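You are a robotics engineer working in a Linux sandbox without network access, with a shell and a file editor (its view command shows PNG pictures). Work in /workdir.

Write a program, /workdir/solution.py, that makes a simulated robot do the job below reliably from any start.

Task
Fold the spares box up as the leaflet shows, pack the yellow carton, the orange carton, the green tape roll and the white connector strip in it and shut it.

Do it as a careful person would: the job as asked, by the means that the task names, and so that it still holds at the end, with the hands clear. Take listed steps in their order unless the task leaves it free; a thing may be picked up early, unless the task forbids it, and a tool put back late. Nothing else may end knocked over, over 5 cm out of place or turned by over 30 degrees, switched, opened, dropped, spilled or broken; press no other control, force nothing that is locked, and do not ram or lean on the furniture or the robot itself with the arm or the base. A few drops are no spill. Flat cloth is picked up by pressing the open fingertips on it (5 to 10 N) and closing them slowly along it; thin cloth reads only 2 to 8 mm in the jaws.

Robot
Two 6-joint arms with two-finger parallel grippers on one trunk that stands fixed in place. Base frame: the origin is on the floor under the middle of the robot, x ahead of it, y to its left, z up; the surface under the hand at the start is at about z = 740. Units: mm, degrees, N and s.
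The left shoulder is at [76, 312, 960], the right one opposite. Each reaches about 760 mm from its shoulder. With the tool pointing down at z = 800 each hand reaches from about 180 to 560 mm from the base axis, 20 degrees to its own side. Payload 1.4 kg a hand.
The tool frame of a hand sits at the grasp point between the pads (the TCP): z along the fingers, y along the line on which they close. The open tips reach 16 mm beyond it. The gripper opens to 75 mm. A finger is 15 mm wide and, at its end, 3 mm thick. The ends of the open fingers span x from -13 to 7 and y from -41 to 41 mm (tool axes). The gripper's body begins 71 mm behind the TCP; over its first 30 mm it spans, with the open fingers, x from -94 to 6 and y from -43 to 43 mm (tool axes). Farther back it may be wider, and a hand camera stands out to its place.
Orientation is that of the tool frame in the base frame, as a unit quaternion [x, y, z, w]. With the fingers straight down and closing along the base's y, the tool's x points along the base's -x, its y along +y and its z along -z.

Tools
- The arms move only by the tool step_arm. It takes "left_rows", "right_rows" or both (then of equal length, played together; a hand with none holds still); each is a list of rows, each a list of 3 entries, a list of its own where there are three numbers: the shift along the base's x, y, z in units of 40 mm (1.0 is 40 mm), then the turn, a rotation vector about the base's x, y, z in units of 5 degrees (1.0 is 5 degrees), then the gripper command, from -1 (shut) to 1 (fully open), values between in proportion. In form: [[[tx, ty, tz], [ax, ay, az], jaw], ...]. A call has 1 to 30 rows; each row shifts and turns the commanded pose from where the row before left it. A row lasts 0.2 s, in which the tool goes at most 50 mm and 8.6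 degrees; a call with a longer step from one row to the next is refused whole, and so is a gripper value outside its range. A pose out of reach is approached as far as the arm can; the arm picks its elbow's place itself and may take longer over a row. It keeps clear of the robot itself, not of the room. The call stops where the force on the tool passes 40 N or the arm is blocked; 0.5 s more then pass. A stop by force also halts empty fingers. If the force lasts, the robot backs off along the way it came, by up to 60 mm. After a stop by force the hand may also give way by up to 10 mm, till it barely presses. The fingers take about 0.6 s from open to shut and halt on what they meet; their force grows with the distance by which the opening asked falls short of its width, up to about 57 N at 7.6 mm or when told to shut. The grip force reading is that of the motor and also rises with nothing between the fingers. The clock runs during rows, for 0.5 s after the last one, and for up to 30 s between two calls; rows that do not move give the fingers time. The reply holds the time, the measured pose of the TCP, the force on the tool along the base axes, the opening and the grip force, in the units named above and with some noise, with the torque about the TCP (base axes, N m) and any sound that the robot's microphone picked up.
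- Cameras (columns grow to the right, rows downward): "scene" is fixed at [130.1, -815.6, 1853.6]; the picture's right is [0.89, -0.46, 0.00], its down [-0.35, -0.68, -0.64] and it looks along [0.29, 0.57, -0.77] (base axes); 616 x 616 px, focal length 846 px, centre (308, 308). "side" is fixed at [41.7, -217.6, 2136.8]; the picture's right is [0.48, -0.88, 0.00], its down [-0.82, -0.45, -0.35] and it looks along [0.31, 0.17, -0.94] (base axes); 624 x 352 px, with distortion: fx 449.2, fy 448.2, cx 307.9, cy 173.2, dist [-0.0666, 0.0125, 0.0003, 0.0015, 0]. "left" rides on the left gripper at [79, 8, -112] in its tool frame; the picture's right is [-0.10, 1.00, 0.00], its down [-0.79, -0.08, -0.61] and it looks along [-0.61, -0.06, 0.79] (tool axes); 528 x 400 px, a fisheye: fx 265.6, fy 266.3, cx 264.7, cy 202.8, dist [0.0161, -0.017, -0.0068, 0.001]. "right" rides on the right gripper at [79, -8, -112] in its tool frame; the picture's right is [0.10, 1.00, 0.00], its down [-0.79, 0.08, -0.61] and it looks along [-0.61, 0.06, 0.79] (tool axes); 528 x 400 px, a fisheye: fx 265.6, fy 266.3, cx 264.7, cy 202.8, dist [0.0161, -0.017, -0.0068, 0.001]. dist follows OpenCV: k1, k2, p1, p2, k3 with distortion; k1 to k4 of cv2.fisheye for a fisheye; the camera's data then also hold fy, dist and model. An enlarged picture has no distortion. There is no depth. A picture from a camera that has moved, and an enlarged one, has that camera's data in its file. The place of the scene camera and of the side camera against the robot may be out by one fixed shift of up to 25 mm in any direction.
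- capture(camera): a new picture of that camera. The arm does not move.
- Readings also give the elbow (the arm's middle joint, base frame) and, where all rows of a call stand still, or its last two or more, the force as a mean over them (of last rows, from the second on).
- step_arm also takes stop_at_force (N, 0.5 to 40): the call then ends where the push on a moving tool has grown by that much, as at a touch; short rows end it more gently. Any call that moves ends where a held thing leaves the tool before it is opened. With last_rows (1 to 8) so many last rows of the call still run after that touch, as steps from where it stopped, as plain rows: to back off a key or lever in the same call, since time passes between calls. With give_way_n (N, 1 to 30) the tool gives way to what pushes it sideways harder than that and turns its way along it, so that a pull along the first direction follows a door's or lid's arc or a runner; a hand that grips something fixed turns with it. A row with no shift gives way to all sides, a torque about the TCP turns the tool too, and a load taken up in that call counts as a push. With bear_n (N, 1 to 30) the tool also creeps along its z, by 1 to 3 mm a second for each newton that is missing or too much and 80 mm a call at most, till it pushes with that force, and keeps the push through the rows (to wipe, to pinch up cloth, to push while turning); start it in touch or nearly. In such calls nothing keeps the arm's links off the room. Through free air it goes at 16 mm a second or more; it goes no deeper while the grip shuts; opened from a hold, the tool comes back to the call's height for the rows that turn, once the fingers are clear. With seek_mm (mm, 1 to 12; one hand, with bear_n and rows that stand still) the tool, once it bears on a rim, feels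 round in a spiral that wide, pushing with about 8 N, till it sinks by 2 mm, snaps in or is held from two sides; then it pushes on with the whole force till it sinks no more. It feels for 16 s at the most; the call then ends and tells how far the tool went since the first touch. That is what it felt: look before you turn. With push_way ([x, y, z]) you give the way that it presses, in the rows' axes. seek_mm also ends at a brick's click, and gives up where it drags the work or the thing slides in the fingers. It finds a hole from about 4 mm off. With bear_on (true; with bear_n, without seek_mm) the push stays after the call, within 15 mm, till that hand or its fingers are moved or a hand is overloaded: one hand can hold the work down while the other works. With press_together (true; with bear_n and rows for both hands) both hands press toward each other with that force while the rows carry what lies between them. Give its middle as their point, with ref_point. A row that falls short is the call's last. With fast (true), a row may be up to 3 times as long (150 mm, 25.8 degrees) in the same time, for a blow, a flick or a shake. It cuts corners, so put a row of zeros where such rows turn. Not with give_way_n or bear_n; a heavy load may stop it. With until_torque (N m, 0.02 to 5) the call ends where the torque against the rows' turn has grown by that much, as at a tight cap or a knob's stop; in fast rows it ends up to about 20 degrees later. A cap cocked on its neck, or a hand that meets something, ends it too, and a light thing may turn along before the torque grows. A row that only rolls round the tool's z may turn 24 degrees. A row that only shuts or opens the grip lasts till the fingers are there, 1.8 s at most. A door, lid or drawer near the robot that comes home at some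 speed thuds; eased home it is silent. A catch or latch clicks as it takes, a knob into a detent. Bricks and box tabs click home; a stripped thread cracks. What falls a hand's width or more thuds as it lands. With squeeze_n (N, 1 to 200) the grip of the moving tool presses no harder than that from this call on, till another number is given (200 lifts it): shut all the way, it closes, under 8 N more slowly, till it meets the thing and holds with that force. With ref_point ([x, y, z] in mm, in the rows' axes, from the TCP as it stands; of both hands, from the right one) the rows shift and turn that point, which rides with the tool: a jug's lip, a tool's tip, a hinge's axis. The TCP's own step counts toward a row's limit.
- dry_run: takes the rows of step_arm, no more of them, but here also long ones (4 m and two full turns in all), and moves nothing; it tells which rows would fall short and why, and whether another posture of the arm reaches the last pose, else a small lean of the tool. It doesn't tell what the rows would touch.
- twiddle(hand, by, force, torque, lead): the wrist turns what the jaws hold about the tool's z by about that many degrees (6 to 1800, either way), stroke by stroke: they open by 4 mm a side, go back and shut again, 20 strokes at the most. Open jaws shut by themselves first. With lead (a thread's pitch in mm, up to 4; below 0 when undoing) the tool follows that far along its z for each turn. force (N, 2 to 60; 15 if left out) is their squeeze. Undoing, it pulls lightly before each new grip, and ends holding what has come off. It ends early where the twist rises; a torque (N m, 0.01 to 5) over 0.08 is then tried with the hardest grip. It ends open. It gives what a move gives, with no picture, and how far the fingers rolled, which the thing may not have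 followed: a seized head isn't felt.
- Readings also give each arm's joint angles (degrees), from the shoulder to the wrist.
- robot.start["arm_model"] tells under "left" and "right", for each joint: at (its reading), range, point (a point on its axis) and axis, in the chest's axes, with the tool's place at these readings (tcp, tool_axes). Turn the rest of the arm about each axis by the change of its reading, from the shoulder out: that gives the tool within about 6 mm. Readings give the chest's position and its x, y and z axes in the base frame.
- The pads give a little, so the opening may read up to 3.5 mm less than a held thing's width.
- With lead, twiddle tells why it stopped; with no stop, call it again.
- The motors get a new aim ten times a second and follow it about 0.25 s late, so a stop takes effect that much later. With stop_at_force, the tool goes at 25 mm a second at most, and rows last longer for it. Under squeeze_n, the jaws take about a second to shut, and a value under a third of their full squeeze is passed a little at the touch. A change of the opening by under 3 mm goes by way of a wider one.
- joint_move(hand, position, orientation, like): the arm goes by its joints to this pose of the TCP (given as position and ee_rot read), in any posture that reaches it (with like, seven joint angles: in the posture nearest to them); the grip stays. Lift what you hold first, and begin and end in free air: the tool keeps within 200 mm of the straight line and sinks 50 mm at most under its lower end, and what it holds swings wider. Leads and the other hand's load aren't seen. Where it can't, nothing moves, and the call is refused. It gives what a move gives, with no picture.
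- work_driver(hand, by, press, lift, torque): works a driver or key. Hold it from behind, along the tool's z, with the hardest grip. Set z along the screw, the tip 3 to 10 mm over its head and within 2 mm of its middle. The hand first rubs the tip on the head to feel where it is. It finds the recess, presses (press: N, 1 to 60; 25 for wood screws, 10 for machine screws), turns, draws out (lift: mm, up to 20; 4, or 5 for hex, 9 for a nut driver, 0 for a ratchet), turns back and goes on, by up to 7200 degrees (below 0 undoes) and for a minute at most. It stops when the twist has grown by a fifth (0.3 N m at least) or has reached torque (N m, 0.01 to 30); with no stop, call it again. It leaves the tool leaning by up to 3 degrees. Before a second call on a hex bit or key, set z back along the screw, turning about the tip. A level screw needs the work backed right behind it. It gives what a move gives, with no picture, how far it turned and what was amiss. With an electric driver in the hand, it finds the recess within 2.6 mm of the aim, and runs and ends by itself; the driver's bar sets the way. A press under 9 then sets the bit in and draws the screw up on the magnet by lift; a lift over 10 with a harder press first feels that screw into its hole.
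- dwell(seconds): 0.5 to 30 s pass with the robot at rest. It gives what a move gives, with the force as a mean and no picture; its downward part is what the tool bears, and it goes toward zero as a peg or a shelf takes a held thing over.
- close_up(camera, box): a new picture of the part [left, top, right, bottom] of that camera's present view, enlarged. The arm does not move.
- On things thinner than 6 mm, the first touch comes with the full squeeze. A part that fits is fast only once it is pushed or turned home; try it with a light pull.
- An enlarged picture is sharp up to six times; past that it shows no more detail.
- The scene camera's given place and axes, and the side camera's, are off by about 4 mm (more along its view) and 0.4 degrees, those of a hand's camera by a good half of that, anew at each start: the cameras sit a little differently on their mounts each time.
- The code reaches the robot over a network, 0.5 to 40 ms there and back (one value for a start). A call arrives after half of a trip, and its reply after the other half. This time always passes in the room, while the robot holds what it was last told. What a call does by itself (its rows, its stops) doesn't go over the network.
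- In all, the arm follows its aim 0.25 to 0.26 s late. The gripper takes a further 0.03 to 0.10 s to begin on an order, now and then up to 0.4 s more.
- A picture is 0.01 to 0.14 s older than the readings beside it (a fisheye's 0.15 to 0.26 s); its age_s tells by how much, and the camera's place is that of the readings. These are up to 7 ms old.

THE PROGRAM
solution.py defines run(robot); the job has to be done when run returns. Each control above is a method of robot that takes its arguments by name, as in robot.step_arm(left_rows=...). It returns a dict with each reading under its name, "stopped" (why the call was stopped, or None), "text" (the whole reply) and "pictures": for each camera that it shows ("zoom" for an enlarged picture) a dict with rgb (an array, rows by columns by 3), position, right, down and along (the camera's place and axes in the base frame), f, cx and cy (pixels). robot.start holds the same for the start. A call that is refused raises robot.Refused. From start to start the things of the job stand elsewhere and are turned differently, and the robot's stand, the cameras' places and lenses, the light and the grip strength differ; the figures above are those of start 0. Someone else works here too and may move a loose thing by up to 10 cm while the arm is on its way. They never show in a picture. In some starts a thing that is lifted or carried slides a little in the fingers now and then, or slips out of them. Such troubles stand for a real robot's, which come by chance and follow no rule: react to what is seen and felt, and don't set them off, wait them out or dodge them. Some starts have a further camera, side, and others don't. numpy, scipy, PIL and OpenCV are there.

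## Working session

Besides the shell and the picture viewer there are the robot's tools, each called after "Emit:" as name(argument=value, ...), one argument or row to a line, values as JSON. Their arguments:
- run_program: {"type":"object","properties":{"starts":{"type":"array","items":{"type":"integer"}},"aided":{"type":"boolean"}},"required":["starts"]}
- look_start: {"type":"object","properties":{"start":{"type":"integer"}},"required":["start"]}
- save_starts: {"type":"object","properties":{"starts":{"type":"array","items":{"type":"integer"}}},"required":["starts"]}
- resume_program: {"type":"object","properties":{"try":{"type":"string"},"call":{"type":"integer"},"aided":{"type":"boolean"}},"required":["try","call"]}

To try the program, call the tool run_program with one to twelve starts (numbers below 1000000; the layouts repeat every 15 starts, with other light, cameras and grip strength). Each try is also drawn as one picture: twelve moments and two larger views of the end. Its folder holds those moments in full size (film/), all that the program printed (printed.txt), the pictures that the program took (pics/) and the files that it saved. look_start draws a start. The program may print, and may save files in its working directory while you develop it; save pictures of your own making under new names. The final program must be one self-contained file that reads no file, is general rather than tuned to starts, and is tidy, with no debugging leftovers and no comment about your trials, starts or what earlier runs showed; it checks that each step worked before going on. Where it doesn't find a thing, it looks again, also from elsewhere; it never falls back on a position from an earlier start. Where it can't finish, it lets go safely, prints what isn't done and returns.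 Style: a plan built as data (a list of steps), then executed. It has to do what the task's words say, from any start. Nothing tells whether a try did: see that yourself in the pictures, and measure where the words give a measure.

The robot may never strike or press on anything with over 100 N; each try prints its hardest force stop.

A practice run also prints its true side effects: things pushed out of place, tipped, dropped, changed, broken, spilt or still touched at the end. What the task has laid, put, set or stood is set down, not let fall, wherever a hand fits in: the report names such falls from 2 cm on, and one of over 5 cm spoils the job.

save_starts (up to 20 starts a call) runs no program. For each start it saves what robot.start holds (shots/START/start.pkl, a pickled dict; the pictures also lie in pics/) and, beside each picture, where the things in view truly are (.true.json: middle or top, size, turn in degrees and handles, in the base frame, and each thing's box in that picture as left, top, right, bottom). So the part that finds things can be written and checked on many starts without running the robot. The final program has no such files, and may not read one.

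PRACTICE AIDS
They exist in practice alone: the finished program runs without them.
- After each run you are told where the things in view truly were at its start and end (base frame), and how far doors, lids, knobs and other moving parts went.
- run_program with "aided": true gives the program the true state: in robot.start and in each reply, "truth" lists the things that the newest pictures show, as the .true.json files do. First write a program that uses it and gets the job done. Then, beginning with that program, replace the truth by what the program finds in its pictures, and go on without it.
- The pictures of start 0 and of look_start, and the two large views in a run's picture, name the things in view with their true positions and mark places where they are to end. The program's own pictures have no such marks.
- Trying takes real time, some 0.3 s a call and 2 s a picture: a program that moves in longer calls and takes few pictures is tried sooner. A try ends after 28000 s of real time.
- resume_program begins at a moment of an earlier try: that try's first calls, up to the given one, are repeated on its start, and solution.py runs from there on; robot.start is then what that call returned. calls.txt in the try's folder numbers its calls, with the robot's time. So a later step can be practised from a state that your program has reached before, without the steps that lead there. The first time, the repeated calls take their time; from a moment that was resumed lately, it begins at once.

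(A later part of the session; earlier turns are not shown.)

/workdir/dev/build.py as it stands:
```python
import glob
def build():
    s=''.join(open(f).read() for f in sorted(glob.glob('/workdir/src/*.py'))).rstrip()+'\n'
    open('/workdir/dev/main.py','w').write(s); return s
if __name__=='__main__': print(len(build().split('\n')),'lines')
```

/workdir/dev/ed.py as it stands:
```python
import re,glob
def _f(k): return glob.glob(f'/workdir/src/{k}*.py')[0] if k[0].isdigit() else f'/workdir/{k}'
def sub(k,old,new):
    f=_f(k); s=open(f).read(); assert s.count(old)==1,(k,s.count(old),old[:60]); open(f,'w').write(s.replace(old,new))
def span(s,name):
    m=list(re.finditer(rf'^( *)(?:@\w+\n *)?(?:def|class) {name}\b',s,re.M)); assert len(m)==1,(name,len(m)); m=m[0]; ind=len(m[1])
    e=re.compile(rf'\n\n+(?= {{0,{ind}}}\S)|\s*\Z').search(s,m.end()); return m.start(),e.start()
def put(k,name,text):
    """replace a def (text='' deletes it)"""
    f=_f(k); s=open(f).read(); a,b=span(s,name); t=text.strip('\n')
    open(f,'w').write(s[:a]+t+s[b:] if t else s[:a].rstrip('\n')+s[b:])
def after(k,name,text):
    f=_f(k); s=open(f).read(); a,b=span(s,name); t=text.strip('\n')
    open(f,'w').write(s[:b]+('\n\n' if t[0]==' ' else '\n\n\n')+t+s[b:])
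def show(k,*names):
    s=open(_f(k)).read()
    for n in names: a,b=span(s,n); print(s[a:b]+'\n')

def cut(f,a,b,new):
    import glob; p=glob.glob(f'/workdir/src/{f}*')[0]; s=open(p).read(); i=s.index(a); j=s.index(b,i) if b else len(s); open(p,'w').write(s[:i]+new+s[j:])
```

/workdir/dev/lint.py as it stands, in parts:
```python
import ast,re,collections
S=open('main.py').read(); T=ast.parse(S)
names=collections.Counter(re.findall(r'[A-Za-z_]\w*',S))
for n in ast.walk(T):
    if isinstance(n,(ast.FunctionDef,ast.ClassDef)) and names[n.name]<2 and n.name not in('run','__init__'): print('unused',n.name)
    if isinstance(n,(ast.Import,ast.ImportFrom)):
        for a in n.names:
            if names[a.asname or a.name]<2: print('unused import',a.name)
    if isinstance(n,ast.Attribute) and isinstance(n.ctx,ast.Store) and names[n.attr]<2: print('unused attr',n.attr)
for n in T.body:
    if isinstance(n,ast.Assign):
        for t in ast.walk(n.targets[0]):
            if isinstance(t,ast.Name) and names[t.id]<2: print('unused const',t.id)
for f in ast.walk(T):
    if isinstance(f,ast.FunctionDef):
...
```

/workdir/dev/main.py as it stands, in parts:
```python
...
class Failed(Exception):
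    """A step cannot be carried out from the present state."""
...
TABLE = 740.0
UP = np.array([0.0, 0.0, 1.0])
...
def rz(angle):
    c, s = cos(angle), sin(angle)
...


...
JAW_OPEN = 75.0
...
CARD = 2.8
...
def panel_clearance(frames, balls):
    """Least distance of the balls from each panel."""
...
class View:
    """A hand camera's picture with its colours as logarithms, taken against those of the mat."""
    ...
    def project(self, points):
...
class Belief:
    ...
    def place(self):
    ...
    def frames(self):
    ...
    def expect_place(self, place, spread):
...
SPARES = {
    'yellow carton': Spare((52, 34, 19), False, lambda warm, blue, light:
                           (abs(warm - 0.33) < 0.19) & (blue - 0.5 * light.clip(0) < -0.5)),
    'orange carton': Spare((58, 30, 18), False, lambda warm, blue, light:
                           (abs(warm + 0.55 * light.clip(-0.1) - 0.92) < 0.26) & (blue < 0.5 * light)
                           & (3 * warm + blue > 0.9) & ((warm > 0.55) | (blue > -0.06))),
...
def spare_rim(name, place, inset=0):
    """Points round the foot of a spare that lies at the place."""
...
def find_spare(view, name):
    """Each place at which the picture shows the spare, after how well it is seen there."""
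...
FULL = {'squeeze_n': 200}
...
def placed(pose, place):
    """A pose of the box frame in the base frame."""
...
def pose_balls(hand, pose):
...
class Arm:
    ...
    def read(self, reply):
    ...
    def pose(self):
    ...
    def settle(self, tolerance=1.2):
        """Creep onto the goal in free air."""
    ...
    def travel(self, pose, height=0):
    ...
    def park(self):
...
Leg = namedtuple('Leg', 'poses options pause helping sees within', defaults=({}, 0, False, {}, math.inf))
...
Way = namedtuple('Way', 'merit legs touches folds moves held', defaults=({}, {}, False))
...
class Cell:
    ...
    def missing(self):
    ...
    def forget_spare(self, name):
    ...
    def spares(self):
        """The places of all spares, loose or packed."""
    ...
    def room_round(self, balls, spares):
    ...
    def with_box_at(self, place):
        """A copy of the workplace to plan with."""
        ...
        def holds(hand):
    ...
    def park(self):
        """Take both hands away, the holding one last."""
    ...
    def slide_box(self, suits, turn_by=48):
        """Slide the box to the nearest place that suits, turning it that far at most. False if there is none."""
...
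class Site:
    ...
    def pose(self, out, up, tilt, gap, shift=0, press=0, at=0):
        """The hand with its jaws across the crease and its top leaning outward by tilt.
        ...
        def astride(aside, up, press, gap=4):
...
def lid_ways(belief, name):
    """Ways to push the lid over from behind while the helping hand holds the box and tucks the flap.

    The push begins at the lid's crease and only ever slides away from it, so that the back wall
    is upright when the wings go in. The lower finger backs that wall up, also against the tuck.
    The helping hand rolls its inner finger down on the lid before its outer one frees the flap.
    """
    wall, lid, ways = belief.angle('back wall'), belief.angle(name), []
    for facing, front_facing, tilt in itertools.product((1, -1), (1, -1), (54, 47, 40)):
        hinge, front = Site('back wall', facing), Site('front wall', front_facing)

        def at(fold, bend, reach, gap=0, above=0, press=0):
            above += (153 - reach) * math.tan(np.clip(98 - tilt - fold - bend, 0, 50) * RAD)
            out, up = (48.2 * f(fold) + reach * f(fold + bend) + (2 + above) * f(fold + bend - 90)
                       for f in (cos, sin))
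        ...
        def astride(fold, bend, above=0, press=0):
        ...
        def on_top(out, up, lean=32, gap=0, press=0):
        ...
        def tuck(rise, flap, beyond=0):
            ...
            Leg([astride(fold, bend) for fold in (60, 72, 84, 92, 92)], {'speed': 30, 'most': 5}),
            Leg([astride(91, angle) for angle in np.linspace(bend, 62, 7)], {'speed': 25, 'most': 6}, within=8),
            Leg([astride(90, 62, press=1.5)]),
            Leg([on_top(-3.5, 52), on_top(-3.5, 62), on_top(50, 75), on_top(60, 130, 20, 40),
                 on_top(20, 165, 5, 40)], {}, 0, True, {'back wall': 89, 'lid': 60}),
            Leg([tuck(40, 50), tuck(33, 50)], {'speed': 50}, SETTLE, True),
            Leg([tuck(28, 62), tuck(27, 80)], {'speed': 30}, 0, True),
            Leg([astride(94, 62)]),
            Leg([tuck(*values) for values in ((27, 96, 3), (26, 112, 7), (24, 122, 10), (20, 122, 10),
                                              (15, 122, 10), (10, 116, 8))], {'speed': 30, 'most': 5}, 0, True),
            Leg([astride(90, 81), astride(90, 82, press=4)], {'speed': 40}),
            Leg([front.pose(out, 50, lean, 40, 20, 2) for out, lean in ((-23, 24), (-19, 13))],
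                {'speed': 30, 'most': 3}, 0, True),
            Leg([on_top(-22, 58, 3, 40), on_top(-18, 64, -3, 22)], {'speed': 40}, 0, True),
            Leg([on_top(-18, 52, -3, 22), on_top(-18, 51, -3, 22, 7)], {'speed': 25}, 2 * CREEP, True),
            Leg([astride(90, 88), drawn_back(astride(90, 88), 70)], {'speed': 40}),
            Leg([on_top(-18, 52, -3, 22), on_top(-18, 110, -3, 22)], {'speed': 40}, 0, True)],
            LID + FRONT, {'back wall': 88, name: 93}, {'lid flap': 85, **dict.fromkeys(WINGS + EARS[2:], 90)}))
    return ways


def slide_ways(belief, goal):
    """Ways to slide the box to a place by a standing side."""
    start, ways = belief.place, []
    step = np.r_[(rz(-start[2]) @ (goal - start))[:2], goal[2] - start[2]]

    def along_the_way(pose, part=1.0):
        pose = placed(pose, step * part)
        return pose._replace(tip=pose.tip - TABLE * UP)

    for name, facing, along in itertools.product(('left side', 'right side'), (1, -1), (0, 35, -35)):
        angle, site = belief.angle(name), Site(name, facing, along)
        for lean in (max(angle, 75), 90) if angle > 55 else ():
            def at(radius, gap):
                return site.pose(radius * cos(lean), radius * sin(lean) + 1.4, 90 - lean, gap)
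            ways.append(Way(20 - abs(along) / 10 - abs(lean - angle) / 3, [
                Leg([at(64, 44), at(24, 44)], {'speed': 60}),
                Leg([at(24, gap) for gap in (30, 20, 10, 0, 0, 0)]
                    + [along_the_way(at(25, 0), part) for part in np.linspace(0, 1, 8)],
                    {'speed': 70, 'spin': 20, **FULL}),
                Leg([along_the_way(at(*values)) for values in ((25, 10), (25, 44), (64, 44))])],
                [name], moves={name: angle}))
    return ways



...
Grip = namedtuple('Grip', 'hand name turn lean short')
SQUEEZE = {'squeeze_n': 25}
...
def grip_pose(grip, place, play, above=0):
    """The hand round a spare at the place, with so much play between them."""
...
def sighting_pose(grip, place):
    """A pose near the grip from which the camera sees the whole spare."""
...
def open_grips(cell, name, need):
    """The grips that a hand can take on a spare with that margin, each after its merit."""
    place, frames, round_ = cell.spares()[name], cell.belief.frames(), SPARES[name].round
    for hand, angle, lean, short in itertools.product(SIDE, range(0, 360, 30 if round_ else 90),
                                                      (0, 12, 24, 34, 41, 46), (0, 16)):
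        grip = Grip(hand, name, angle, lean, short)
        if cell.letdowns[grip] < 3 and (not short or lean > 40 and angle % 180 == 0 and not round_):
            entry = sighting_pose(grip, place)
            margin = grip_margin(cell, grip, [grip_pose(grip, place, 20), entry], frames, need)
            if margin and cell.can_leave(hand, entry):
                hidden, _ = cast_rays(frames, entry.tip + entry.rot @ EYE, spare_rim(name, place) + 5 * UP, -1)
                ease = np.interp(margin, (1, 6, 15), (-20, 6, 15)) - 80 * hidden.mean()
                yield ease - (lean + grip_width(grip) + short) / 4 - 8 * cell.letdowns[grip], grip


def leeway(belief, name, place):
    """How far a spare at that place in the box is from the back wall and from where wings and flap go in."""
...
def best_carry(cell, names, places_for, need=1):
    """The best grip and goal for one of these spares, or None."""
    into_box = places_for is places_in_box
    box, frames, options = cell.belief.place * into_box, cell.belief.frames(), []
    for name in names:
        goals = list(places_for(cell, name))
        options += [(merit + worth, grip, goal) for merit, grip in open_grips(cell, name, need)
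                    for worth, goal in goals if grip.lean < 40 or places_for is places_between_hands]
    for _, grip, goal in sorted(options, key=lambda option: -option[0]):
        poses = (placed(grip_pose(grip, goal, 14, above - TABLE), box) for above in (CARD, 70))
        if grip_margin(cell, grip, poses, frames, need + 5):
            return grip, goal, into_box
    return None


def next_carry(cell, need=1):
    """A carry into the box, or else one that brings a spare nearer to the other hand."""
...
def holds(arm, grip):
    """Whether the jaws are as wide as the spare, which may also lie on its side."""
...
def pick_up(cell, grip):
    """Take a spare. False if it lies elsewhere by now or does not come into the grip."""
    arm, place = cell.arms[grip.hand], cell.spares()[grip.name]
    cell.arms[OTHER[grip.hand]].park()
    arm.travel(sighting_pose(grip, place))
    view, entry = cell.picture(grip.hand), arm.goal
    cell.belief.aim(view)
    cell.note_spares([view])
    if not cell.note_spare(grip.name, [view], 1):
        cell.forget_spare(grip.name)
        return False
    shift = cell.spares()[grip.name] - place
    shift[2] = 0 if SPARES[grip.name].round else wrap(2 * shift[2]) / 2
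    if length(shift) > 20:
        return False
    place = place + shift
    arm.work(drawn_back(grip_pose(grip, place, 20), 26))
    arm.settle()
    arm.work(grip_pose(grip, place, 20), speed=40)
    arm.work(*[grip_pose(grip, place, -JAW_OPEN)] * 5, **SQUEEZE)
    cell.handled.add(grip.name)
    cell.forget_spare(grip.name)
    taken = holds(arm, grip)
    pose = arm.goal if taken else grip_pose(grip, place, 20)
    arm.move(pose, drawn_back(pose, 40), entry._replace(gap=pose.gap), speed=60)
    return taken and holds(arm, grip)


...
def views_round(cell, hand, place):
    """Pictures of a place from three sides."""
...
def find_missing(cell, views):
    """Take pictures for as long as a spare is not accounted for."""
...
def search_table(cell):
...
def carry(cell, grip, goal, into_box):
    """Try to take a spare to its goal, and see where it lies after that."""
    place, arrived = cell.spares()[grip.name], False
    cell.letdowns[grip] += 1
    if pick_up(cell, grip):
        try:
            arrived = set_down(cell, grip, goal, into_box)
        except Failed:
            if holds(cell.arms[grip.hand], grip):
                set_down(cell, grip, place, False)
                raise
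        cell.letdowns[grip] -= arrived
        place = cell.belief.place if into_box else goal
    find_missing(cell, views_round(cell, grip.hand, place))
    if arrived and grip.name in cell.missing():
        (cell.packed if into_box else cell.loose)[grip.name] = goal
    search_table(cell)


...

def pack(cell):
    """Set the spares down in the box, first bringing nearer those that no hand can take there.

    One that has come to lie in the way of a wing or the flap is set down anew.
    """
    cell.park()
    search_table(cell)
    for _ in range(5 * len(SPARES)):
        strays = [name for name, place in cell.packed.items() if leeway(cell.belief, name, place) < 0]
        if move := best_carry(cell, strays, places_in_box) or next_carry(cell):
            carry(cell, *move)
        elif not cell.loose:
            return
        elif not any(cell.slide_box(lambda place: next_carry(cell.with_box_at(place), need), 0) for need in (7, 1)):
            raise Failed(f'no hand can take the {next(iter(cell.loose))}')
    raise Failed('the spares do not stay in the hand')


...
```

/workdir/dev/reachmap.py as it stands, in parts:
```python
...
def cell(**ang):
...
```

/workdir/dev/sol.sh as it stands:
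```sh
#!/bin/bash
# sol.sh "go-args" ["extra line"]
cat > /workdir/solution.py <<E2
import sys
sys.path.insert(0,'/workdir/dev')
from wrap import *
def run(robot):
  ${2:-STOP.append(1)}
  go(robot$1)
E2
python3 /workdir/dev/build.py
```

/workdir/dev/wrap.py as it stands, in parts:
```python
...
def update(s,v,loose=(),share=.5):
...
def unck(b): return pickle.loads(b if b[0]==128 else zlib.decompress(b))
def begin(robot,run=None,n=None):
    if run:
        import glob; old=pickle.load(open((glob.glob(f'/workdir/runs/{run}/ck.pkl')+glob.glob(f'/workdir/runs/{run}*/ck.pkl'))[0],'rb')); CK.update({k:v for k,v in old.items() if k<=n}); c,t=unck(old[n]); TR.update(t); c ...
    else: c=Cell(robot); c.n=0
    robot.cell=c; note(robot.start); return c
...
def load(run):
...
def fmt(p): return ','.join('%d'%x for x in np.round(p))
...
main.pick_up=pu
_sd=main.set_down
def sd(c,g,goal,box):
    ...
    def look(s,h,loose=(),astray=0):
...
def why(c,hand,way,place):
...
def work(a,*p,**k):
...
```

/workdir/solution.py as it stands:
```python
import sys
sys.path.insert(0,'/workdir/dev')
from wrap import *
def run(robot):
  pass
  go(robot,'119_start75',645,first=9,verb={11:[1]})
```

Emit:
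resume_program(
  try="119_start80",
  call=698,
  aided=true,
)

```text
start 80: the program ran to its end; ended at 2302 s after 293 calls; force stops 1, the hardest at 40 N; side effects: none; picture: runs/122_start80/film.png
truly, at the start (base frame, mm): spares box middle [470.0, -282.0, 741.0], turned -6.0 degrees; yellow carton middle [394.0, 245.0, 749.0], turned -91.0 degrees; spares box inside top [471.0, -280.0, 743.0], turned -6.0 degrees; orange carton middle [607.0, 140.0, 749.0], turned 73.0 degrees; green tape roll middle [311.0, 117.0, 749.0], turned -114.0 degrees; white connector strip middle [508.0, 228.0, 748.0], turned 36.0 degrees; brass thumb nut middle [355.0, 515.0, 747.0], turned -90.0 degrees; spares box left back ear middle [372.0, -165.0, 741.0], turned to 0.0 degrees (shut 90.0, open 0.0); ring burr middle [355.0, 590.0, 752.0], turned -90.0 degrees; rusty burr middle [355.0, 425.0, 755.0], turned -90.0 degrees; coffee grinder middle [495.0, 515.0, 808.0], turned -90.0 degrees; spares box left side middle [360.0, -270.0, 741.0], turned to 0.0 degrees (shut 90.0, open 0.0); spares box left lid wing middle [393.0, -63.0, 741.0], turned to 0.0 degrees (shut 90.0, open 0.0); spares box back wall middle [482.0, -177.0, 741.0], turned to -0.0 degrees (shut 90.0, open 0.0); spares box lid middle [493.0, -77.0, 741.0], turned to 0.0 degrees (shut 90.0, open 0.0); new burr middle [400.0, 355.0, 755.0], turned -90.0 degrees
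truly, at the end (base frame, mm): spares box middle [390.0, -258.0, 741.0], turned -1.0 degrees; yellow carton middle [354.0, -301.0, 752.0], turned 179.0 degrees; spares box inside top [390.0, -256.0, 743.0], turned -1.0 degrees; orange carton middle [420.0, -286.0, 752.0], turned 0.0 degrees; green tape roll middle [354.0, -206.0, 752.0], turned -155.0 degrees; white connector strip middle [423.0, -195.0, 751.0], turned -4.0 degrees; spares box lid flap middle [391.0, -217.0, 920.0], turned to 84.2 degrees (shut 90.0, open 0.0); spares box left lid wing middle [312.0, -190.0, 849.0], turned to 96.8 degrees (shut 90.0, open 0.0); spares box wall top middle [389.0, -336.0, 790.0], turned to 90.5 degrees (shut 90.0, open 0.0); spares box left front ear middle [331.0, -335.0, 766.0], turned to 89.6 degrees (shut 90.0, open 0.0); spares box left side middle [304.0, -256.0, 766.0], turned to 89.3 degrees (shut 90.0, open 0.0); spares box lid middle [392.0, -173.0, 852.0], turned to 56.2 degrees (shut 90.0, open 0.0); spares box inner wall middle [389.0, -333.0, 766.0], turned to 88.6 degrees (shut 90.0, open 0.0); spares box front wall middle [389.0, -340.0, 766.0], turned to 89.4 degrees (shut 90.0, open 0.0); rusty burr middle [355.0, 425.0, 755.0], turned -90.0 degrees; spares box right front ear middle [446.0, -337.0, 766.0], turned to 89.6 degrees (shut 90.0, open 0.0)
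truly, parts that move: spares box left back ear turns from 90 (shut) to 0 (open) degrees: 0 at the start, -10.9 to 151.7 on the way, 89.2 at the end; spares box left side turns from 90 (shut) to 0 (open) degrees: 0 at the start, 0 to 141.3 on the way, 89.3 at the end; spares box left lid wing turns from 90 (shut) to 0 (open) degrees: 0 at the start, 0 to 165.8 on the way, 96.8 at the end; spares box back wall turns from 90 (shut) to 0 (open) degrees: -0 at the start, -2.7 to 90.8 on the way, 53.2 at the end; spares box lid turns from 90 (shut) to 0 (open) degrees: 0 at the start, -0.6 to 91.2 on the way, 56.2 at the end; spares box left front ear turns from 90 (shut) to 0 (open) degrees: -0 at the start, -10.6 to 140.2 on the way, 89.6 at the end; spares box lid flap turns from 90 (shut) to 0 (open) degrees: 0 at the start, 0 to 142.7 on the way, 84.2 at the end; spares box front wall turns from 90 (shut) to 0 (open) degrees: -0 at the start, -0.2 to 90.7 on the way, 89.4 at the end
]
   NOFIT 883 [ 18.  171.5]
   NOFIT 885 [ 82.8 213. ]
   NOFIT 885 [ 50.5 209.6]
   NOFIT 888 [  1.  101.2]
   NOFIT 888 [ 15.  112.4]
   NOFIT 890 [ 12.  176.6]
   NOFIT 890 [ 47.  206.3]
   NOFIT 892 [  4.5 117.2]
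   NOFIT 892 [ 3.5 59.9]
   NOFIT 894 [ 76.6 201.8]
   NOFIT 894 [ 66.  206.7]
   NOFIT 896 [ 26.  139.4]
   NOFIT 896 [ 27.  196.4]
   NOFIT 898 [  5.  130.3]
   NOFIT 898 [ 26.  109.2]
   NOFIT 900 [ 52.  201.2]
   NOFIT 900 [ 78.  224.8]
   NOFIT 902 [ 64.  219.6]
   NOFIT 902 [ 70.  222.1]
   NOFIT 904 [ 16.6 154.6]
   NOFIT 904 [11.  90.6]
   NOFIT 906 [ 76.5 228.3]
   NOFIT 906 [105.5 235. ]

FAILED at 906 the base is not to be seen
   NOFIT 912 [ 43.  213.4]
   NOFIT 912 [ 60. 210.]
914 seen 391,-268,-2 /390,-258,-1 t0 bw=12/? l=84/56 lf=82/84 [138.3 275.1]
[l bw m27]    NOFIT 919 [10.5 78. ]
   NOFIT 922 [ 30.5 113.1]
   NOFIT 922 [ 24.  175.2]
   NOFIT 924 [ 0.  50.6]
   NOFIT 924 [  7.  118.2]
   NOFIT 926 [ 74.3 217.1]
   NOFIT 926 [ 51.  219.1]
   NOFIT 928 [  1.  101.2]
   NOFIT 928 [ 10.  111.6]
   NOFIT 930 [ 14.5 176.7]
   NOFIT 930 [ 46.  199.4]
   NOFIT 932 [  3.  114.2]
   NOFIT 932 [ 2.  40.2]
   NOFIT 934 [ 66.3 199.9]
   NOFIT 934 [ 63.5 202.2]
   NOFIT 936 [ 24.5 143.9]
   NOFIT 936 [ 31.  198.3]
   NOFIT 938 [  5.5 131.2]
   NOFIT 938 [ 25.8 118.3]
   NOFIT 940 [ 44.5 200.5]
   NOFIT 940 [ 88.5 226.1]
   NOFIT 942 [ 62.5 217.3]
   NOFIT 942 [ 64.8 218.8]
   NOFIT 944 [ 17.7 147.9]
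   NOFIT 944 [ 9.5 84.9]

FAILED at 944 the base is not to be seen
   NOFIT 950 [ 49.  213.4]
   NOFIT 950 [ 80.1 215.7]
   NOFIT 952 [129.6 280.7]
   NOFIT 952 [ 75.6 280.2]
   NOFIT 954 [ 60.4 174.6]
   NOFIT 954 [ 50. 189.]
956 seen 384,-272,-2 /390,-258,-1 t0 bw=12/? l=84/56 lf=80/84 [ 98.  186.4]
[l bw m27]    NOFIT 961 [25.5 98.8]
   NOFIT 964 [ 30.  112.4]
   NOFIT 964 [ 23.5 178.6]
   NOFIT 966 [ 91.4 216.3]
   NOFIT 966 [ 48.4 216.2]
   NOFIT 969 [ 1.  98.6]
   NOFIT 969 [ 11. 110.]
   NOFIT 971 [ 16.3 178.4]
   NOFIT 971 [ 45.  211.6]
   NOFIT 973 [  4.  115.1]
   NOFIT 973 [ 5.5 89.3]
   NOFIT 975 [ 83.7 203.6]
   NOFIT 975 [ 65.5 203.9]
   NOFIT 977 [ 28.  137.8]
   NOFIT 977 [ 29.5 197.8]
   NOFIT 979 [  4.5 130. ]
   NOFIT 979 [ 15.4 131.8]
   NOFIT 981 [ 59.  207.2]
   NOFIT 981 [ 92.5 224.9]
   NOFIT 983 [ 68.5 220.1]
   NOFIT 983 [ 66.8 220.6]
   NOFIT 985 [ 27.  156.4]
   NOFIT 985 [ 8.5 81.1]
   NOFIT 987 [ 83.9 232.2]
   NOFIT 987 [113.  239.8]

FAILED at 987 the base is not to be seen
UNDONE 11 the base is not to be seen
```

```bash
cd /workdir/dev; ./sol.sh ",'119_start75',645,first=9,verb={11:[1]}" "pass"
```

```text
2168 lines
```

Emit:
resume_program(
  try="119_start75",
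  call=645,
  aided=true,
)

```text
start 75: the program ran to its end; ended at 1754 s after 99 calls; force stops 1, the hardest at 40 N; side effects: none; picture: runs/123_start75/film.png
truly, at the start (base frame, mm): spares box middle [489.0, -187.0, 741.0], turned 19.0 degrees; yellow carton middle [335.0, 202.0, 749.0], turned -115.0 degrees; spares box inside top [488.0, -185.0, 743.0], turned 19.0 degrees; orange carton middle [475.0, 176.0, 749.0], turned -90.0 degrees; green tape roll middle [645.0, 43.0, 749.0], turned 128.0 degrees; white connector strip middle [571.0, 167.0, 748.0], turned -160.0 degrees; spares box left back ear middle [350.0, -124.0, 741.0], turned to 0.0 degrees (shut 90.0, open 0.0); spares box left lid wing middle [325.0, -22.0, 741.0], turned to 0.0 degrees (shut 90.0, open 0.0); spares box left side middle [384.0, -223.0, 741.0], turned to 0.0 degrees (shut 90.0, open 0.0); spares box back wall middle [454.0, -87.0, 741.0], turned to -0.0 degrees (shut 90.0, open 0.0); brass thumb nut middle [355.0, 465.0, 747.0], turned -90.0 degrees; spares box lid middle [421.0, 8.0, 741.0], turned to 0.0 degrees (shut 90.0, open 0.0); ring burr middle [355.0, 540.0, 752.0], turned -90.0 degrees; rusty burr middle [355.0, 375.0, 755.0], turned -90.0 degrees; spares box lid flap middle [390.0, 98.0, 741.0], turned to 0.0 degrees (shut 90.0, open 0.0); coffee grinder middle [495.0, 465.0, 808.0], turned -90.0 degrees
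truly, at the end (base frame, mm): spares box middle [371.0, -134.0, 741.0], turned 9.0 degrees; yellow carton middle [407.0, -158.0, 752.0], turned -172.0 degrees; spares box inside top [371.0, -132.0, 743.0], turned 9.0 degrees; orange carton middle [352.0, -167.0, 752.0], turned -172.0 degrees; green tape roll middle [403.0, -107.0, 752.0], turned 69.0 degrees; white connector strip middle [322.0, -111.0, 751.0], turned 99.0 degrees; rusty burr middle [355.0, 375.0, 755.0], turned -90.0 degrees; spares box wall top middle [383.0, -211.0, 789.0], turned to 92.5 degrees (shut 90.0, open 0.0); spares box left front ear middle [327.0, -220.0, 766.0], turned to 89.6 degrees (shut 90.0, open 0.0); new burr middle [400.0, 305.0, 755.0], turned -90.0 degrees; spares box front wall middle [384.0, -215.0, 766.0], turned to 89.4 degrees (shut 90.0, open 0.0); spares box inner wall middle [383.0, -207.0, 766.0], turned to 86.7 degrees (shut 90.0, open 0.0); spares box lid flap middle [382.0, -203.0, 768.0], turned to 86.4 degrees (shut 90.0, open 0.0); brass thumb nut middle [355.0, 465.0, 747.0], turned -90.0 degrees; spares box right front ear middle [440.0, -202.0, 766.0], turned to 89.6 degrees (shut 90.0, open 0.0); spares box left side middle [285.0, -147.0, 766.0], turned to 89.6 degrees (shut 90.0, open 0.0)
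truly, parts that move: spares box left back ear turns from 90 (shut) to 0 (open) degrees: 0 at the start, -13.8 to 152.8 on the way, 89.4 at the end; spares box left lid wing turns from 90 (shut) to 0 (open) degrees: 0 at the start, 0 to 172 on the way, 103.2 at the end; spares box left side turns from 90 (shut) to 0 (open) degrees: 0 at the start, 0 to 142.6 on the way, 89.6 at the end; spares box back wall turns from 90 (shut) to 0 (open) degrees: -0 at the start, -1.8 to 90.8 on the way, 87.5 at the end; spares box lid turns from 90 (shut) to 0 (open) degrees: 0 at the start, -0.2 to 93.2 on the way, 93.2 at the end; spares box lid flap turns from 90 (shut) to 0 (open) degrees: 0 at the start, 0 to 123 on the way, 86.4 at the end; spares box left front ear turns from 90 (shut) to 0 (open) degrees: -0 at the start, -13.5 to 140.4 on the way, 89.6 at the end; spares box front wall turns from 90 (shut) to 0 (open) degrees: -0 at the start, -0.2 to 92.7 on the way, 89.4 at the end
CK 646 step 9
[r slide 372,-131,10 m20] 651   r     NOFIT 653 [ 11.  185.5]
653 seen 373,-130,11 /376,-133,11 t0 l=0/? [173.4 250.4]
[l bw m51] 679   l g2 l8 lf54 | g2 l21 lf54 682 seen 370,-127,9 /372,-128,9 t0 bw=16/18 l=13/10 lf=52/54 [228.5 295.4]
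CK 682 step 10
[l bw m27] 739   l g0/43N(-3,0,-2) l10 lf54 | g0/43N(-5,-2,2) l10 lf54 | g0/44N(-3,3,-2) bw39 l22 | g0/44N(0,-2,2)F0,-3,0 bw90 l25 | g22/0N(-1,3,-1) bw48 l13 | g22/0N(-1,2,-1)F0,-3,-1 bw90 l21 | g74/1N(2,-3,6)F1,-5,-1 bw91 l53 lf54 | g74/0N(3,-2,4) bw91 l53 lf54 | g40/0N(2,-2,-1) bw91 l53 lf54 | g40/0N(1,-9,-1) bw90 l65 lf60 | g74/0N(1,0,4) bw90 l65 lf61 | g40/2N(0,3,0)F0,5,-2 bw86 l82 lf123 | g52/1N(-3,2,-2) bw86 l81 lf120 | g42/10N(1,7,4)F0,3,-1 bw87 l86 lf114 | g22/1N(2,3,2) bw88 l86 lf92 | g22/0N(0,-1,-1) bw88 l93 lf86 | g52/0N(-1,-2,-1) bw88 l93 lf86 | g22/0N(-1,-3,-4) bw88 l93 lf86
743 seen 371,-138,9 /371,-134,9 t0 bw=82/88 l=99/93 lf=85/86 [112.5 114.3]
CK 743 step 11
CK 744 step 12
```

```bash
cd /workdir/dev; head -20 ../runs/122_start80/printed.txt | cut -c1-900; ls ../runs/122_start80 | grep '^v' | head -30 | tr '\n' ' '
```

```text
CK 699 step 9
[r slide 392,-119,0 m20] 704   r     NOFIT 706 [  3.5 146.4]
   NOFIT 706 [ 22.6 197.1]
706 seen 396,-117,0 /395,-111,1 t0 l=0/? [194.9 319. ]
[l bw m49] 732   l g2 l2 lf61 | g2 l17 lf61 735 seen 396,-116,-1 /395,-110,0 t0 bw=24/21 l=5/9 lf=60/61 [242.6 278. ]
CK 735 step 10
[l bw m27] 791   l g0/42N(-3,-2,-2) l9 lf61 | g0/40N(-2,-1,-1) l9 lf61 | g0/39N(-2,3,-4) bw42 l18 | g0/40N(1,0,4)F1,-2,1 bw90 l22 | g22/0N(-1,1,-1) bw48 l11 | g22/0N(0,2,1)F1,-3,0 bw90 l22 | g74/0N(3,-2,3)F1,-5,-1 bw91 l58 lf60 | g74/1N(4,0,0) bw91 l58 lf60 | g40/0N(2,0,-3) bw90 l58 lf60 | g40/0N(-1,-4,-1) bw90 l65 lf60 | g74/0N(0,3,0) bw90 l65 lf66 | g40/1N(-1,4,2)F1,4,0 bw86 l82 lf120 | g52/2N(-2,0,0) bw86 l82 lf121 | g42/14N(5,10,10)F0,2,0 bw86 l83 lf124 | g36/56N(6,32,23) bw85 l74 lf132 | g36/56N(5,36,28) bw87 l85 lf132 T10 | g52/0N(-1,1,-3) bw87 l91 lf134 T17 | g25/24N(7,25,11) bw90 l53 lf136
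   !! 792 row 4 (right): the held thing left the tool 
      lag r 0,-5,-12,12,-1,0 mm -5,3,83 q 19,24,85,67,92,23 g25/22

FAILED at 792 the right hand was stopped on its way
   NOFIT 801 [ 0.  72.8]
801 seen 399,-176,-1 /395,-157,0 t0 bw=36/51 l=71/53 lf=79/81 [108.4 185.6]
[l bw m27]    NOFIT 806 [14.  67.7]
809 seen 395,-165,-1 /395,-157,0 t0 bw=37/? l=69/53 lf=75/81 [ 92.  125.7]
[l bw m27] 865   l g0/42N(-3,-2,-3) l53 | g0/43N(-1,0,-1) bw51 l53 | g0/43N(-1,1,-3) bw51 l53 | g0/43N(0,-2,3)F0,-1,0 bw79 l60 lf81 | g56/0N(-1,1,-5) bw52 l55 | g56/1N(1,2,0)F0,-3,-1 bw87 l61 lf81 | g74/0N(1,0,1)F-1,-4,-1 bw88 l63 lf81 | g74/1N(3,1,-1) bw85 l68 lf81 | g40/0N(3,1,3) bw84 l70 lf81 | g40/0N(-1,-3,1) bw84 l70 lf81 | g74/0N(3,1,2) bw84 l70 lf81 | g40/1N(0,3,1)F0,3,-2 bw86 l81 lf125 | g52/2N(0,-1,-1) bw86 l80 lf128 | g42/12N(5,10,16)F0,2,-2 bw86 l78 lf128 | g32/56N(6,36,33) bw84 l68 lf138 | g33/56N(4,47,34) bw87 l91 lf137 T23 | g52/0N(1,1,-4) bw87 l91 lf137 T23 | g25/25N(7,31,16) bw90 l48 lf143
   !! 866 row 4 (right): the held thing left the tool 
      lag r 0,-4,-15,16,2,0 mm -6,-8,86 q 12,24,86,68,92,17 g21/22

FAILED at 866 the right hand was stopped on its way
v0701_r.jpg v0706_r.jpg v0709_r.jpg v0711_l.jpg v0735_l.jpg v0738_r.jpg v0740_l.jpg v0772_r.jpg v0799_r.jpg v0801_r.jpg v0804_r.jpg v0806_l.jpg v0809_l.jpg v0812_r.jpg v0814_l.jpg v0846_r.jpg v0873_r.jpg v0875_r.jpg v0878_r.jpg v0880_l.jpg v0883_l.jpg v0885_l.jpg v0888_l.jpg v0890_l.jpg v0892_l.jpg v0894_l.jpg v0896_l.jpg v0898_l.jpg v0900_l.jpg v0902_l.jpg 
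```

```bash
cd /workdir/dev && export OMP_NUM_THREADS=1 OPENBLAS_NUM_THREADS=1 && python3 - <<'EOF'
from ed import *
sub('70',"""            Leg([tuck(*values) for values in ((27, 96, 3), (26, 112, 7), (24, 122, 10), (20, 122, 10),
                                              (15, 122, 10), (10, 116, 8))], {'speed': 30, 'most': 5}, 0, True),
            Leg([astride(90, 81), astride(90, 82, press=4)], {'speed': 40}),
            Leg([front.pose(out, 50, lean, 40, 20, 2) for out, lean in ((-23, 24), (-19, 13))],
                {'speed': 30, 'most': 3}, 0, True),
            Leg([on_top(-22, 58, 3, 40), on_top(-18, 64, -3, 22)], {'speed': 40}, 0, True),
""","""            Leg([tuck(*values) for values in ((27, 96, 3), (26, 112, 7), (24, 122, 10), (20, 122, 10), (15, 122, 10),
                                              (10, 116, 8), (6, 112, 7))], {'speed': 30, 'most': 5}, 0, True),
            Leg([astride(90, 83), astride(90, 84, press=4)], {'speed': 40}),
            Leg([tuck(11, 104), tuck(12, 60), on_top(-5, 90, 25, 40), on_top(-18, 90, -3, 22)], {'speed': 50}, 0, True),
""")
sub('70',"""    The helping hand rolls its inner finger down on the lid before its outer one frees the flap.
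""","")
import build; build.build()
from wrap import *
for run,k,n in (('119_start80',698,'yellow carton'),('119_start75',645,'orange carton')):
    c,_=unck(pickle.load(open(f'/workdir/runs/{run}/ck.pkl','rb'))[k]); place=c.spares()[n]
    print(leeway(c.belief,n,c.packed[n]),[(round(m),g[0][0],g[2:]) for m,g in open_grips(c,n,1)])
    for t in (0,90,180,270):
      for lean in (0,12,24):
        g=Grip('right',n,t,lean,0); P=[grip_pose(g,place,20),sighting_pose(g,place)]
        print(t,lean,why(c,'right',Way(0,[Leg([p._replace(tip=p.tip-740*UP) for p in P])],[n]),np.zeros(3)), end=' ; ')
        fr=c.belief.frames(); o={a:b for a,b in c.spares().items() if a!=n}
        print([ (round(panel_clearance(fr,(b:=pose_balls('right',p))[b[:,2]>758]).min()),round(c.room_round(b,o))) for p in P])
EOF
python3 -c "
from ed import *
show('20','arm_balls')"; grep -n 'FINGER_BALLS' -A3 ../src/20* | head -20
```

```text
-10.512995539795028 []
0 0 r:q6=-59 r:q6=-59 ; [(-2, 30), (18, 67)]
0 12 r:q6=-59 r:q6=-59 ; [(-1, 29), (23, 69)]
0 24 r:q6=-60 r:q6=-60 ; [(-2, 25), (26, 65)]
90 0 r:q6=37 r:q6=41 ; [(-7, 6), (13, 60)]
90 12 r:q6=31 r:q6=33 ; [(-5, 5), (18, 57)]
90 24 r:q6=24 r:q6=23 ; [(-7, 4), (22, 55)]
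180 0 r:q4=52 r:q4=37 ; [(-1, 12), (21, 47)]
180 12 r:q3=55 r:q4=55 ; [(-1, 20), (25, 58)]
180 24 r:q3=40 r:q3=44 ; [(-1, 26), (25, 69)]
270 0 r:q6=33 r:q6=37 ; [(0, 0), (16, 46)]
270 12 r:q6=26 r:q6=28 ; [(-5, 1), (20, 52)]
270 24 r:q6=19 r:q6=18 ; [(-7, 4), (21, 58)]
-11.022391269330527 []
0 0 r:q4=51 r:q4=36 ; [(8, -3), (13, 50)]
0 12 r:q3=57 r:q4=54 ; [(8, -2), (18, 52)]
0 24 r:q3=42 r:q3=46 ; [(8, -2), (20, 54)]
90 0 r:q6=27 r:q6=31 ; [(-6, 1), (12, 49)]
90 12 r:q6=20 r:q6=22 ; [(-6, 2), (18, 52)]
90 24 r:q6=13 r:q6=13 ; [(-6, 2), (20, 54)]
180 0 r:q6=-52 r:q6=-52 ; [(-1, -3), (13, 51)]
180 12 r:q6=-54 r:q6=-53 ; [(0, -2), (18, 52)]
180 24 r:q6=-55 r:q6=-55 ; [(8, -2), (20, 54)]
270 0 r:q6=42 r:q4=43 ; [(-7, 2), (13, 49)]
270 12 r:q6=36 r:q6=38 ; [(-6, 2), (18, 52)]
270 24 r:q6=30 r:q6=30 ; [(-6, 2), (20, 54)]
def arm_balls(hand, q, gap):
    """Balls that fill the gripper, the wrist and the forearm."""
    chain = forward(hand, q)
    wrist = WRIST_BALLS.copy()
    wrist[:, :3] = wrist[:, :3] @ chain.wrist.T + chain.points[4]
    return np.vstack([hand_balls(chain.tip, chain.rot, gap), wrist,
                      _row_of_balls(chain.points[3], chain.points[2], 40, 6)])

64:FINGER_BALLS = np.array(_row_of_balls((1, 2, -6), (1, 12, -78), 6, 5)
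65-                        + _row_of_balls((-8, 2, -6), (-86, 12, -78), 6, 7))
66-HAND_BALLS = np.array(
67-    [[x, y, -96, 13] for x in (-82, -57, -31, -6) for y in (-31, 0, 31)]
--
75:    finger = FINGER_BALLS + (0, gap / 2, 0, 0)
76-    balls = np.vstack([finger, finger * (1, -1, 1, 1), HAND_BALLS])
77-    balls[:, :3] = balls[:, :3] @ rot.T + tip
78-    return balls
```

```bash
cd /workdir/dev && export OMP_NUM_THREADS=1 OPENBLAS_NUM_THREADS=1 && python3 - <<'EOF'
from ed import *
put('80','pack','''
def pack(cell):
    """Set the spares down in the box, first bringing nearer those that no hand can take there."""
    cell.park()
    search_table(cell)
    for _ in range(5 * len(SPARES)):
        if not cell.loose:
            return
        if move := next_carry(cell):
            carry(cell, *move)
        elif not any(cell.slide_box(lambda place: next_carry(cell.with_box_at(place), need), 0) for need in (7, 1)):
            raise Failed(f'no hand can take the {next(iter(cell.loose))}')
    raise Failed('the spares do not stay in the hand')
''')
sub('75',"take on a spare with","take on a loose spare with")
sub('75',"place, frames, round_ = cell.spares()[name],","place, frames, round_ = cell.loose[name],")
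sub('75','for one of these spares','for one of these loose spares')
sub('75',"arm, place = cell.arms[grip.hand], cell.spares()[grip.name]","arm, place = cell.arms[grip.hand], cell.loose[grip.name]")
sub('75',"shift = cell.spares()[grip.name] - place","shift = cell.loose[grip.name] - place")
sub('75',"place, arrived = cell.spares()[grip.name], False","place, arrived = cell.loose[grip.name], False")
put('75','set_down','''
def pose_at(cell, grip, goal, into_box, play, above):
    return placed(grip_pose(grip, goal, play, above + CARD * into_box - TABLE), cell.belief.place * into_box)


def lower_hand(cell, grip, goal, into_box, play):
    """Bring the hand down to a place in the box or on the table."""
    arm, at = cell.arms[grip.hand], functools.partial(pose_at, cell, grip, goal, into_box, play)
    arm.travel(at(67))
    if into_box:
        cell.belief.expect_place(cell.belief.place, 8)
        if not cell.look(grip.hand):
            raise Failed('the box is not under the hand')
    arm.work(at(26), speed=60)
    arm.settle()
    arm.work(at(-2), speed=30)


def release(cell, grip, goal, into_box):
    cell.arms[grip.hand].work(*(pose_at(cell, grip, goal, into_box, 14, above) for above in (-1, -1, -1, 67)), speed=60)


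def set_down(cell, grip, goal, into_box):
    """Carry the held spare to its goal. False if it is lost on the way."""
    lower_hand(cell, grip, goal, into_box, -JAW_OPEN)
    arrived = holds(cell.arms[grip.hand], grip)
    release(cell, grip, goal, into_box)
    return arrived


def set_right(cell, grip, goal):
    """Grip a packed spare again where it was let go, and move it by as much as it lies off its goal."""
    better = goal + np.clip(goal - cell.packed[grip.name], -20, 20) * (1, 1, 0)
    lower_hand(cell, grip, goal, True, 14)
    cell.forget_spare(grip.name)
    cell.arms[grip.hand].work(*(pose_at(cell, grip, place, True, -JAW_OPEN, above) for place, above in
                                [(goal, 0)] * 6 + [(goal, 6), (better, 6), (better, -2)]), speed=30, **SQUEEZE)
    release(cell, grip, better, True)
    find_missing(cell, views_round(cell, grip.hand, cell.belief.place))
''')
sub('75',"""    if arrived and grip.name in cell.missing():
""","""    if arrived and grip.name in cell.packed and leeway(cell.belief, grip.name, cell.packed[grip.name]) < 0:
        set_right(cell, grip, goal)
    if arrived and grip.name in cell.missing():
""")
sub('70',"""                Leg([at(64, 44), at(24, 44)], {'speed': 60}),
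                Leg([at(24, gap) for gap in (30, 20, 10, 0, 0, 0)]
                    + [along_the_way(at(25, 0), part) for part in np.linspace(0, 1, 8)],
                    {'speed': 70, 'spin': 20, **FULL}),
                Leg([along_the_way(at(*values)) for values in ((25, 10), (25, 44), (64, 44))])],
""","""                Leg([at(64, 44), at(27, 44)], {'speed': 60}),
                Leg([at(27, gap) for gap in (30, 20, 10, 0, 0, 0)]
                    + [along_the_way(at(28, 0), part) for part in np.linspace(0, 1, 8)],
                    {'speed': 70, 'spin': 20, **FULL}),
                Leg([along_the_way(at(*values)) for values in ((28, 10), (28, 44), (64, 44))])],
""")
s=open('wrap.py').read()
s+='''
_sr=main.set_right
def sr(c,g,goal):
    print('RIGHT',g.name[:5],fmt(goal),'was',fmt(c.packed[g.name]),end=' '); _sr(c,g,goal); print('now',fmt(c.packed.get(g.name,[0]*3)))
main.set_right=sr
'''
open('wrap.py','w').write(s)
EOF
grep 'step 8' ../runs/119_start80/trace.txt; python3 build.py; python3 lint.py
```

```text
CK 539 step 8
2183 lines
remoteness {'_angle'}
['"""Move to the best of many random guesses, so that the fit starts near the truth."""', "print(f'Stopped because {reason}. Not done:', '; '.join(left.task for left in PLAN[number:]))", "print('The box is folded, packed and shut.')"]
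```

```bash
cd /workdir/dev; ./sol.sh ",'119_start80',539,verb={11:[1]}" "STOP.append(1); main.leeway=lambda b,n,p,f=main.leeway: -1 if any(p is q for q in robot.cell.packed.values()) else f(b,n,p); main.pick_up=lambda c,g: pu(c,g._replace(short=11*(g.name[0]!='g')))"
```

```text
2183 lines
```

Emit:
resume_program(
  try="119_start80",
  call=539,
  aided=true,
)

```text
start 80: the program ran to its end; ended at 1858 s after 255 calls; force stops 1, the hardest at 40 N; side effects: none; picture: runs/124_start80/film.png
truly, at the start (base frame, mm): spares box middle [470.0, -282.0, 741.0], turned -6.0 degrees; yellow carton middle [394.0, 245.0, 749.0], turned -91.0 degrees; spares box inside top [471.0, -280.0, 743.0], turned -6.0 degrees; orange carton middle [607.0, 140.0, 749.0], turned 73.0 degrees; green tape roll middle [311.0, 117.0, 749.0], turned -114.0 degrees; white connector strip middle [508.0, 228.0, 748.0], turned 36.0 degrees; brass thumb nut middle [355.0, 515.0, 747.0], turned -90.0 degrees; spares box left back ear middle [372.0, -165.0, 741.0], turned to 0.0 degrees (shut 90.0, open 0.0); ring burr middle [355.0, 590.0, 752.0], turned -90.0 degrees; rusty burr middle [355.0, 425.0, 755.0], turned -90.0 degrees; coffee grinder middle [495.0, 515.0, 808.0], turned -90.0 degrees; spares box left side middle [360.0, -270.0, 741.0], turned to 0.0 degrees (shut 90.0, open 0.0); spares box left lid wing middle [393.0, -63.0, 741.0], turned to 0.0 degrees (shut 90.0, open 0.0); spares box back wall middle [482.0, -177.0, 741.0], turned to -0.0 degrees (shut 90.0, open 0.0); spares box lid middle [493.0, -77.0, 741.0], turned to 0.0 degrees (shut 90.0, open 0.0); new burr middle [400.0, 355.0, 755.0], turned -90.0 degrees
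truly, at the end (base frame, mm): spares box middle [367.0, -144.0, 741.0], turned 2.0 degrees; yellow carton middle [338.0, -99.0, 752.0], turned -141.0 degrees; spares box inside top [367.0, -143.0, 743.0], turned 2.0 degrees; orange carton middle [324.0, -177.0, 752.0], turned 3.0 degrees; green tape roll middle [402.0, -169.0, 752.0], turned 3.0 degrees; white connector strip middle [391.0, -113.0, 751.0], turned 32.0 degrees; spares box wall top middle [370.0, -223.0, 790.0], turned to 90.6 degrees (shut 90.0, open 0.0); spares box left front ear middle [313.0, -225.0, 766.0], turned to 89.6 degrees (shut 90.0, open 0.0); spares box front wall middle [371.0, -226.0, 766.0], turned to 89.4 degrees (shut 90.0, open 0.0); spares box inner wall middle [370.0, -219.0, 766.0], turned to 88.6 degrees (shut 90.0, open 0.0); rusty burr middle [355.0, 425.0, 755.0], turned -90.0 degrees; spares box lid flap middle [370.0, -214.0, 767.0], turned to 85.9 degrees (shut 90.0, open 0.0); new burr middle [400.0, 355.0, 755.0], turned -90.0 degrees; spares box right front ear middle [428.0, -220.0, 766.0], turned to 89.6 degrees (shut 90.0, open 0.0); spares box lid middle [367.0, -137.0, 788.0], turned to 93.8 degrees (shut 90.0, open 0.0); spares box left side middle [280.0, -148.0, 766.0], turned to 89.4 degrees (shut 90.0, open 0.0)
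truly, parts that move: spares box left back ear turns from 90 (shut) to 0 (open) degrees: 0 at the start, -10.9 to 151.7 on the way, 89.4 at the end; spares box left side turns from 90 (shut) to 0 (open) degrees: 0 at the start, 0 to 141.3 on the way, 89.4 at the end; spares box left lid wing turns from 90 (shut) to 0 (open) degrees: 0 at the start, 0 to 165.8 on the way, 98.1 at the end; spares box back wall turns from 90 (shut) to 0 (open) degrees: -0 at the start, -2.7 to 90.9 on the way, 87.5 at the end; spares box lid turns from 90 (shut) to 0 (open) degrees: 0 at the start, -0.6 to 93.8 on the way, 93.8 at the end; spares box left front ear turns from 90 (shut) to 0 (open) degrees: -0 at the start, -10.6 to 140.2 on the way, 89.6 at the end; spares box lid flap turns from 90 (shut) to 0 (open) degrees: 0 at the start, 0 to 122.2 on the way, 85.9 at the end; spares box front wall turns from 90 (shut) to 0 (open) degrees: -0 at the start, -0.2 to 90.7 on the way, 89.4 at the end
[r pick green t90 l0 s0] 543 False gap 75.2 0,0,0 / 311,117,-114 z749 t0    NOFIT 548 [0. 0.]
[r pick green t240 l0 s0] 555 True gap 46.7 0,0,0 / 334,112,-112 z809 t0 -> box 35,-25,210 563 465,-288,210 / 467,-278,1 z752 t0 
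RIGHT green 35,-25,210 was 36,-22,196 now 35,-25,172
[l pick yello t270 l34 s11] 585 True gap 51.2 0,0,0 / 379,250,-90 z817 t0 -> box -27,48,30 591 404,-216,31 / 412,-214,-146 z752 t0 
RIGHT yello -27,48,30 was -19,44,32 now -27,46,34
[l pick white t0 l34 s11] 616 False gap 40.1 0,0,0 / 432,196,34 z748 t0    NOFIT 620 [18.  56.7]
[r pick white t0 l34 s11] 630 True gap 19.4 0,0,0 / 425,189,33 z807 t0 -> box 27,31,30 638 450,-232,32 / 458,-217,34 z751 t0 
RIGHT white 27,31,30 was 38,41,34 now 27,33,29
[l pick orang t270 l34 s11] 662 True gap 56.0 0,0,0 / 593,148,74 z803 t2 -> table 350,105,60 668 350,105,60 / 364,102,62 z749 t0 
[r pick orang t0 l24 s11] 680 True gap 28.9 0,0,0 / 361,95,63 z808 t1 -> box -29,-20,0 687 398,-287,3 / 401,-279,4 z752 t0 
RIGHT orang -29,-20,0 was 36,-10,266 now -46,-29,0
CK 699 step 9
[r slide 363,-145,2 m20] 704   r     NOFIT 706 [  0.4 162.7]
   NOFIT 706 [ 23.  178.8]
706 seen 367,-149,1 /367,-141,2 t0 l=0/? [186.9 301.3]
[l bw m49] 731   l g2 l2 lf61 | g2 l14 lf61 734 seen 366,-145,0 /365,-138,1 t0 bw=24/21 l=6/9 lf=61/61 [231.8 279.1]
CK 734 step 10
[l bw m27] 787   l g0/43N(-3,-1,-2) l9 lf61 | g0/40N(-3,1,-2) l9 lf61 | g0/40N(-3,5,-5) bw41 l16 | g0/40N(0,0,3)F1,-3,1 bw91 l22 | g21/0N(-2,1,-1) bw47 l11 | g22/0N(-1,2,0)F1,-3,0 bw91 l22 | g74/0N(3,-3,3)F1,-5,-1 bw91 l56 lf60 | g75/2N(5,-1,2) bw91 l56 lf60 | g40/0N(3,4,0) bw90 l56 lf60 | g40/1N(-3,0,-1) bw90 l65 lf64 | g74/0N(3,4,1) bw90 l65 lf69 | g40/2N(1,6,3)F1,2,1 bw87 l85 lf119 | g52/2N(-2,2,-1) bw87 l85 lf122 | g22/0N(0,3,-2) bw86 l84 lf92 | g22/0N(-3,2,-1) bw88 l94 lf86 | g52/0N(-1,1,-3) bw88 l94 lf86 | g22/0N(1,3,-2) bw88 l94 lf86
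793 seen 366,-154,1 /367,-144,2 t0 bw=77/88 l=104/94 lf=61/86 [81. 87.]
CK 793 step 11
CK 794 step 12
```

```bash
cd /workdir/dev && export OMP_NUM_THREADS=1 OPENBLAS_NUM_THREADS=1 && python3 - <<'EOF'
from wrap import *
L=[l for l in load('124_start80') if 686<l['n']<700]; ims=[]
for l in L:
    B=pickle.loads(l['belief']); v=View(l['pic'],l['hand'],l['motors'],l['way']); B.update(v); im=np.ascontiguousarray(l['pic']['rgb'][...,::-1])
    for q,p in find_spare(v,'orange carton'):
        print(l['n'],round(q,1),fmt((p-B.place)@rz(B.place[2]))); cv2.polylines(im,[v.project(spare_rim('orange carton',p)+18*UP).astype('i4')],1,(255,255,0))
    ims.append(im)
cv2.imwrite('a.png',np.hstack(ims[:3]))
EOF
```

```text
689 13.7 -24,-19,1
689 13.7 -24,-19,1
689 13.0 -24,-19,1
699 14.4 -46,-29,0
699 14.4 -46,-29,0
699 11.5 -46,-29,1
```

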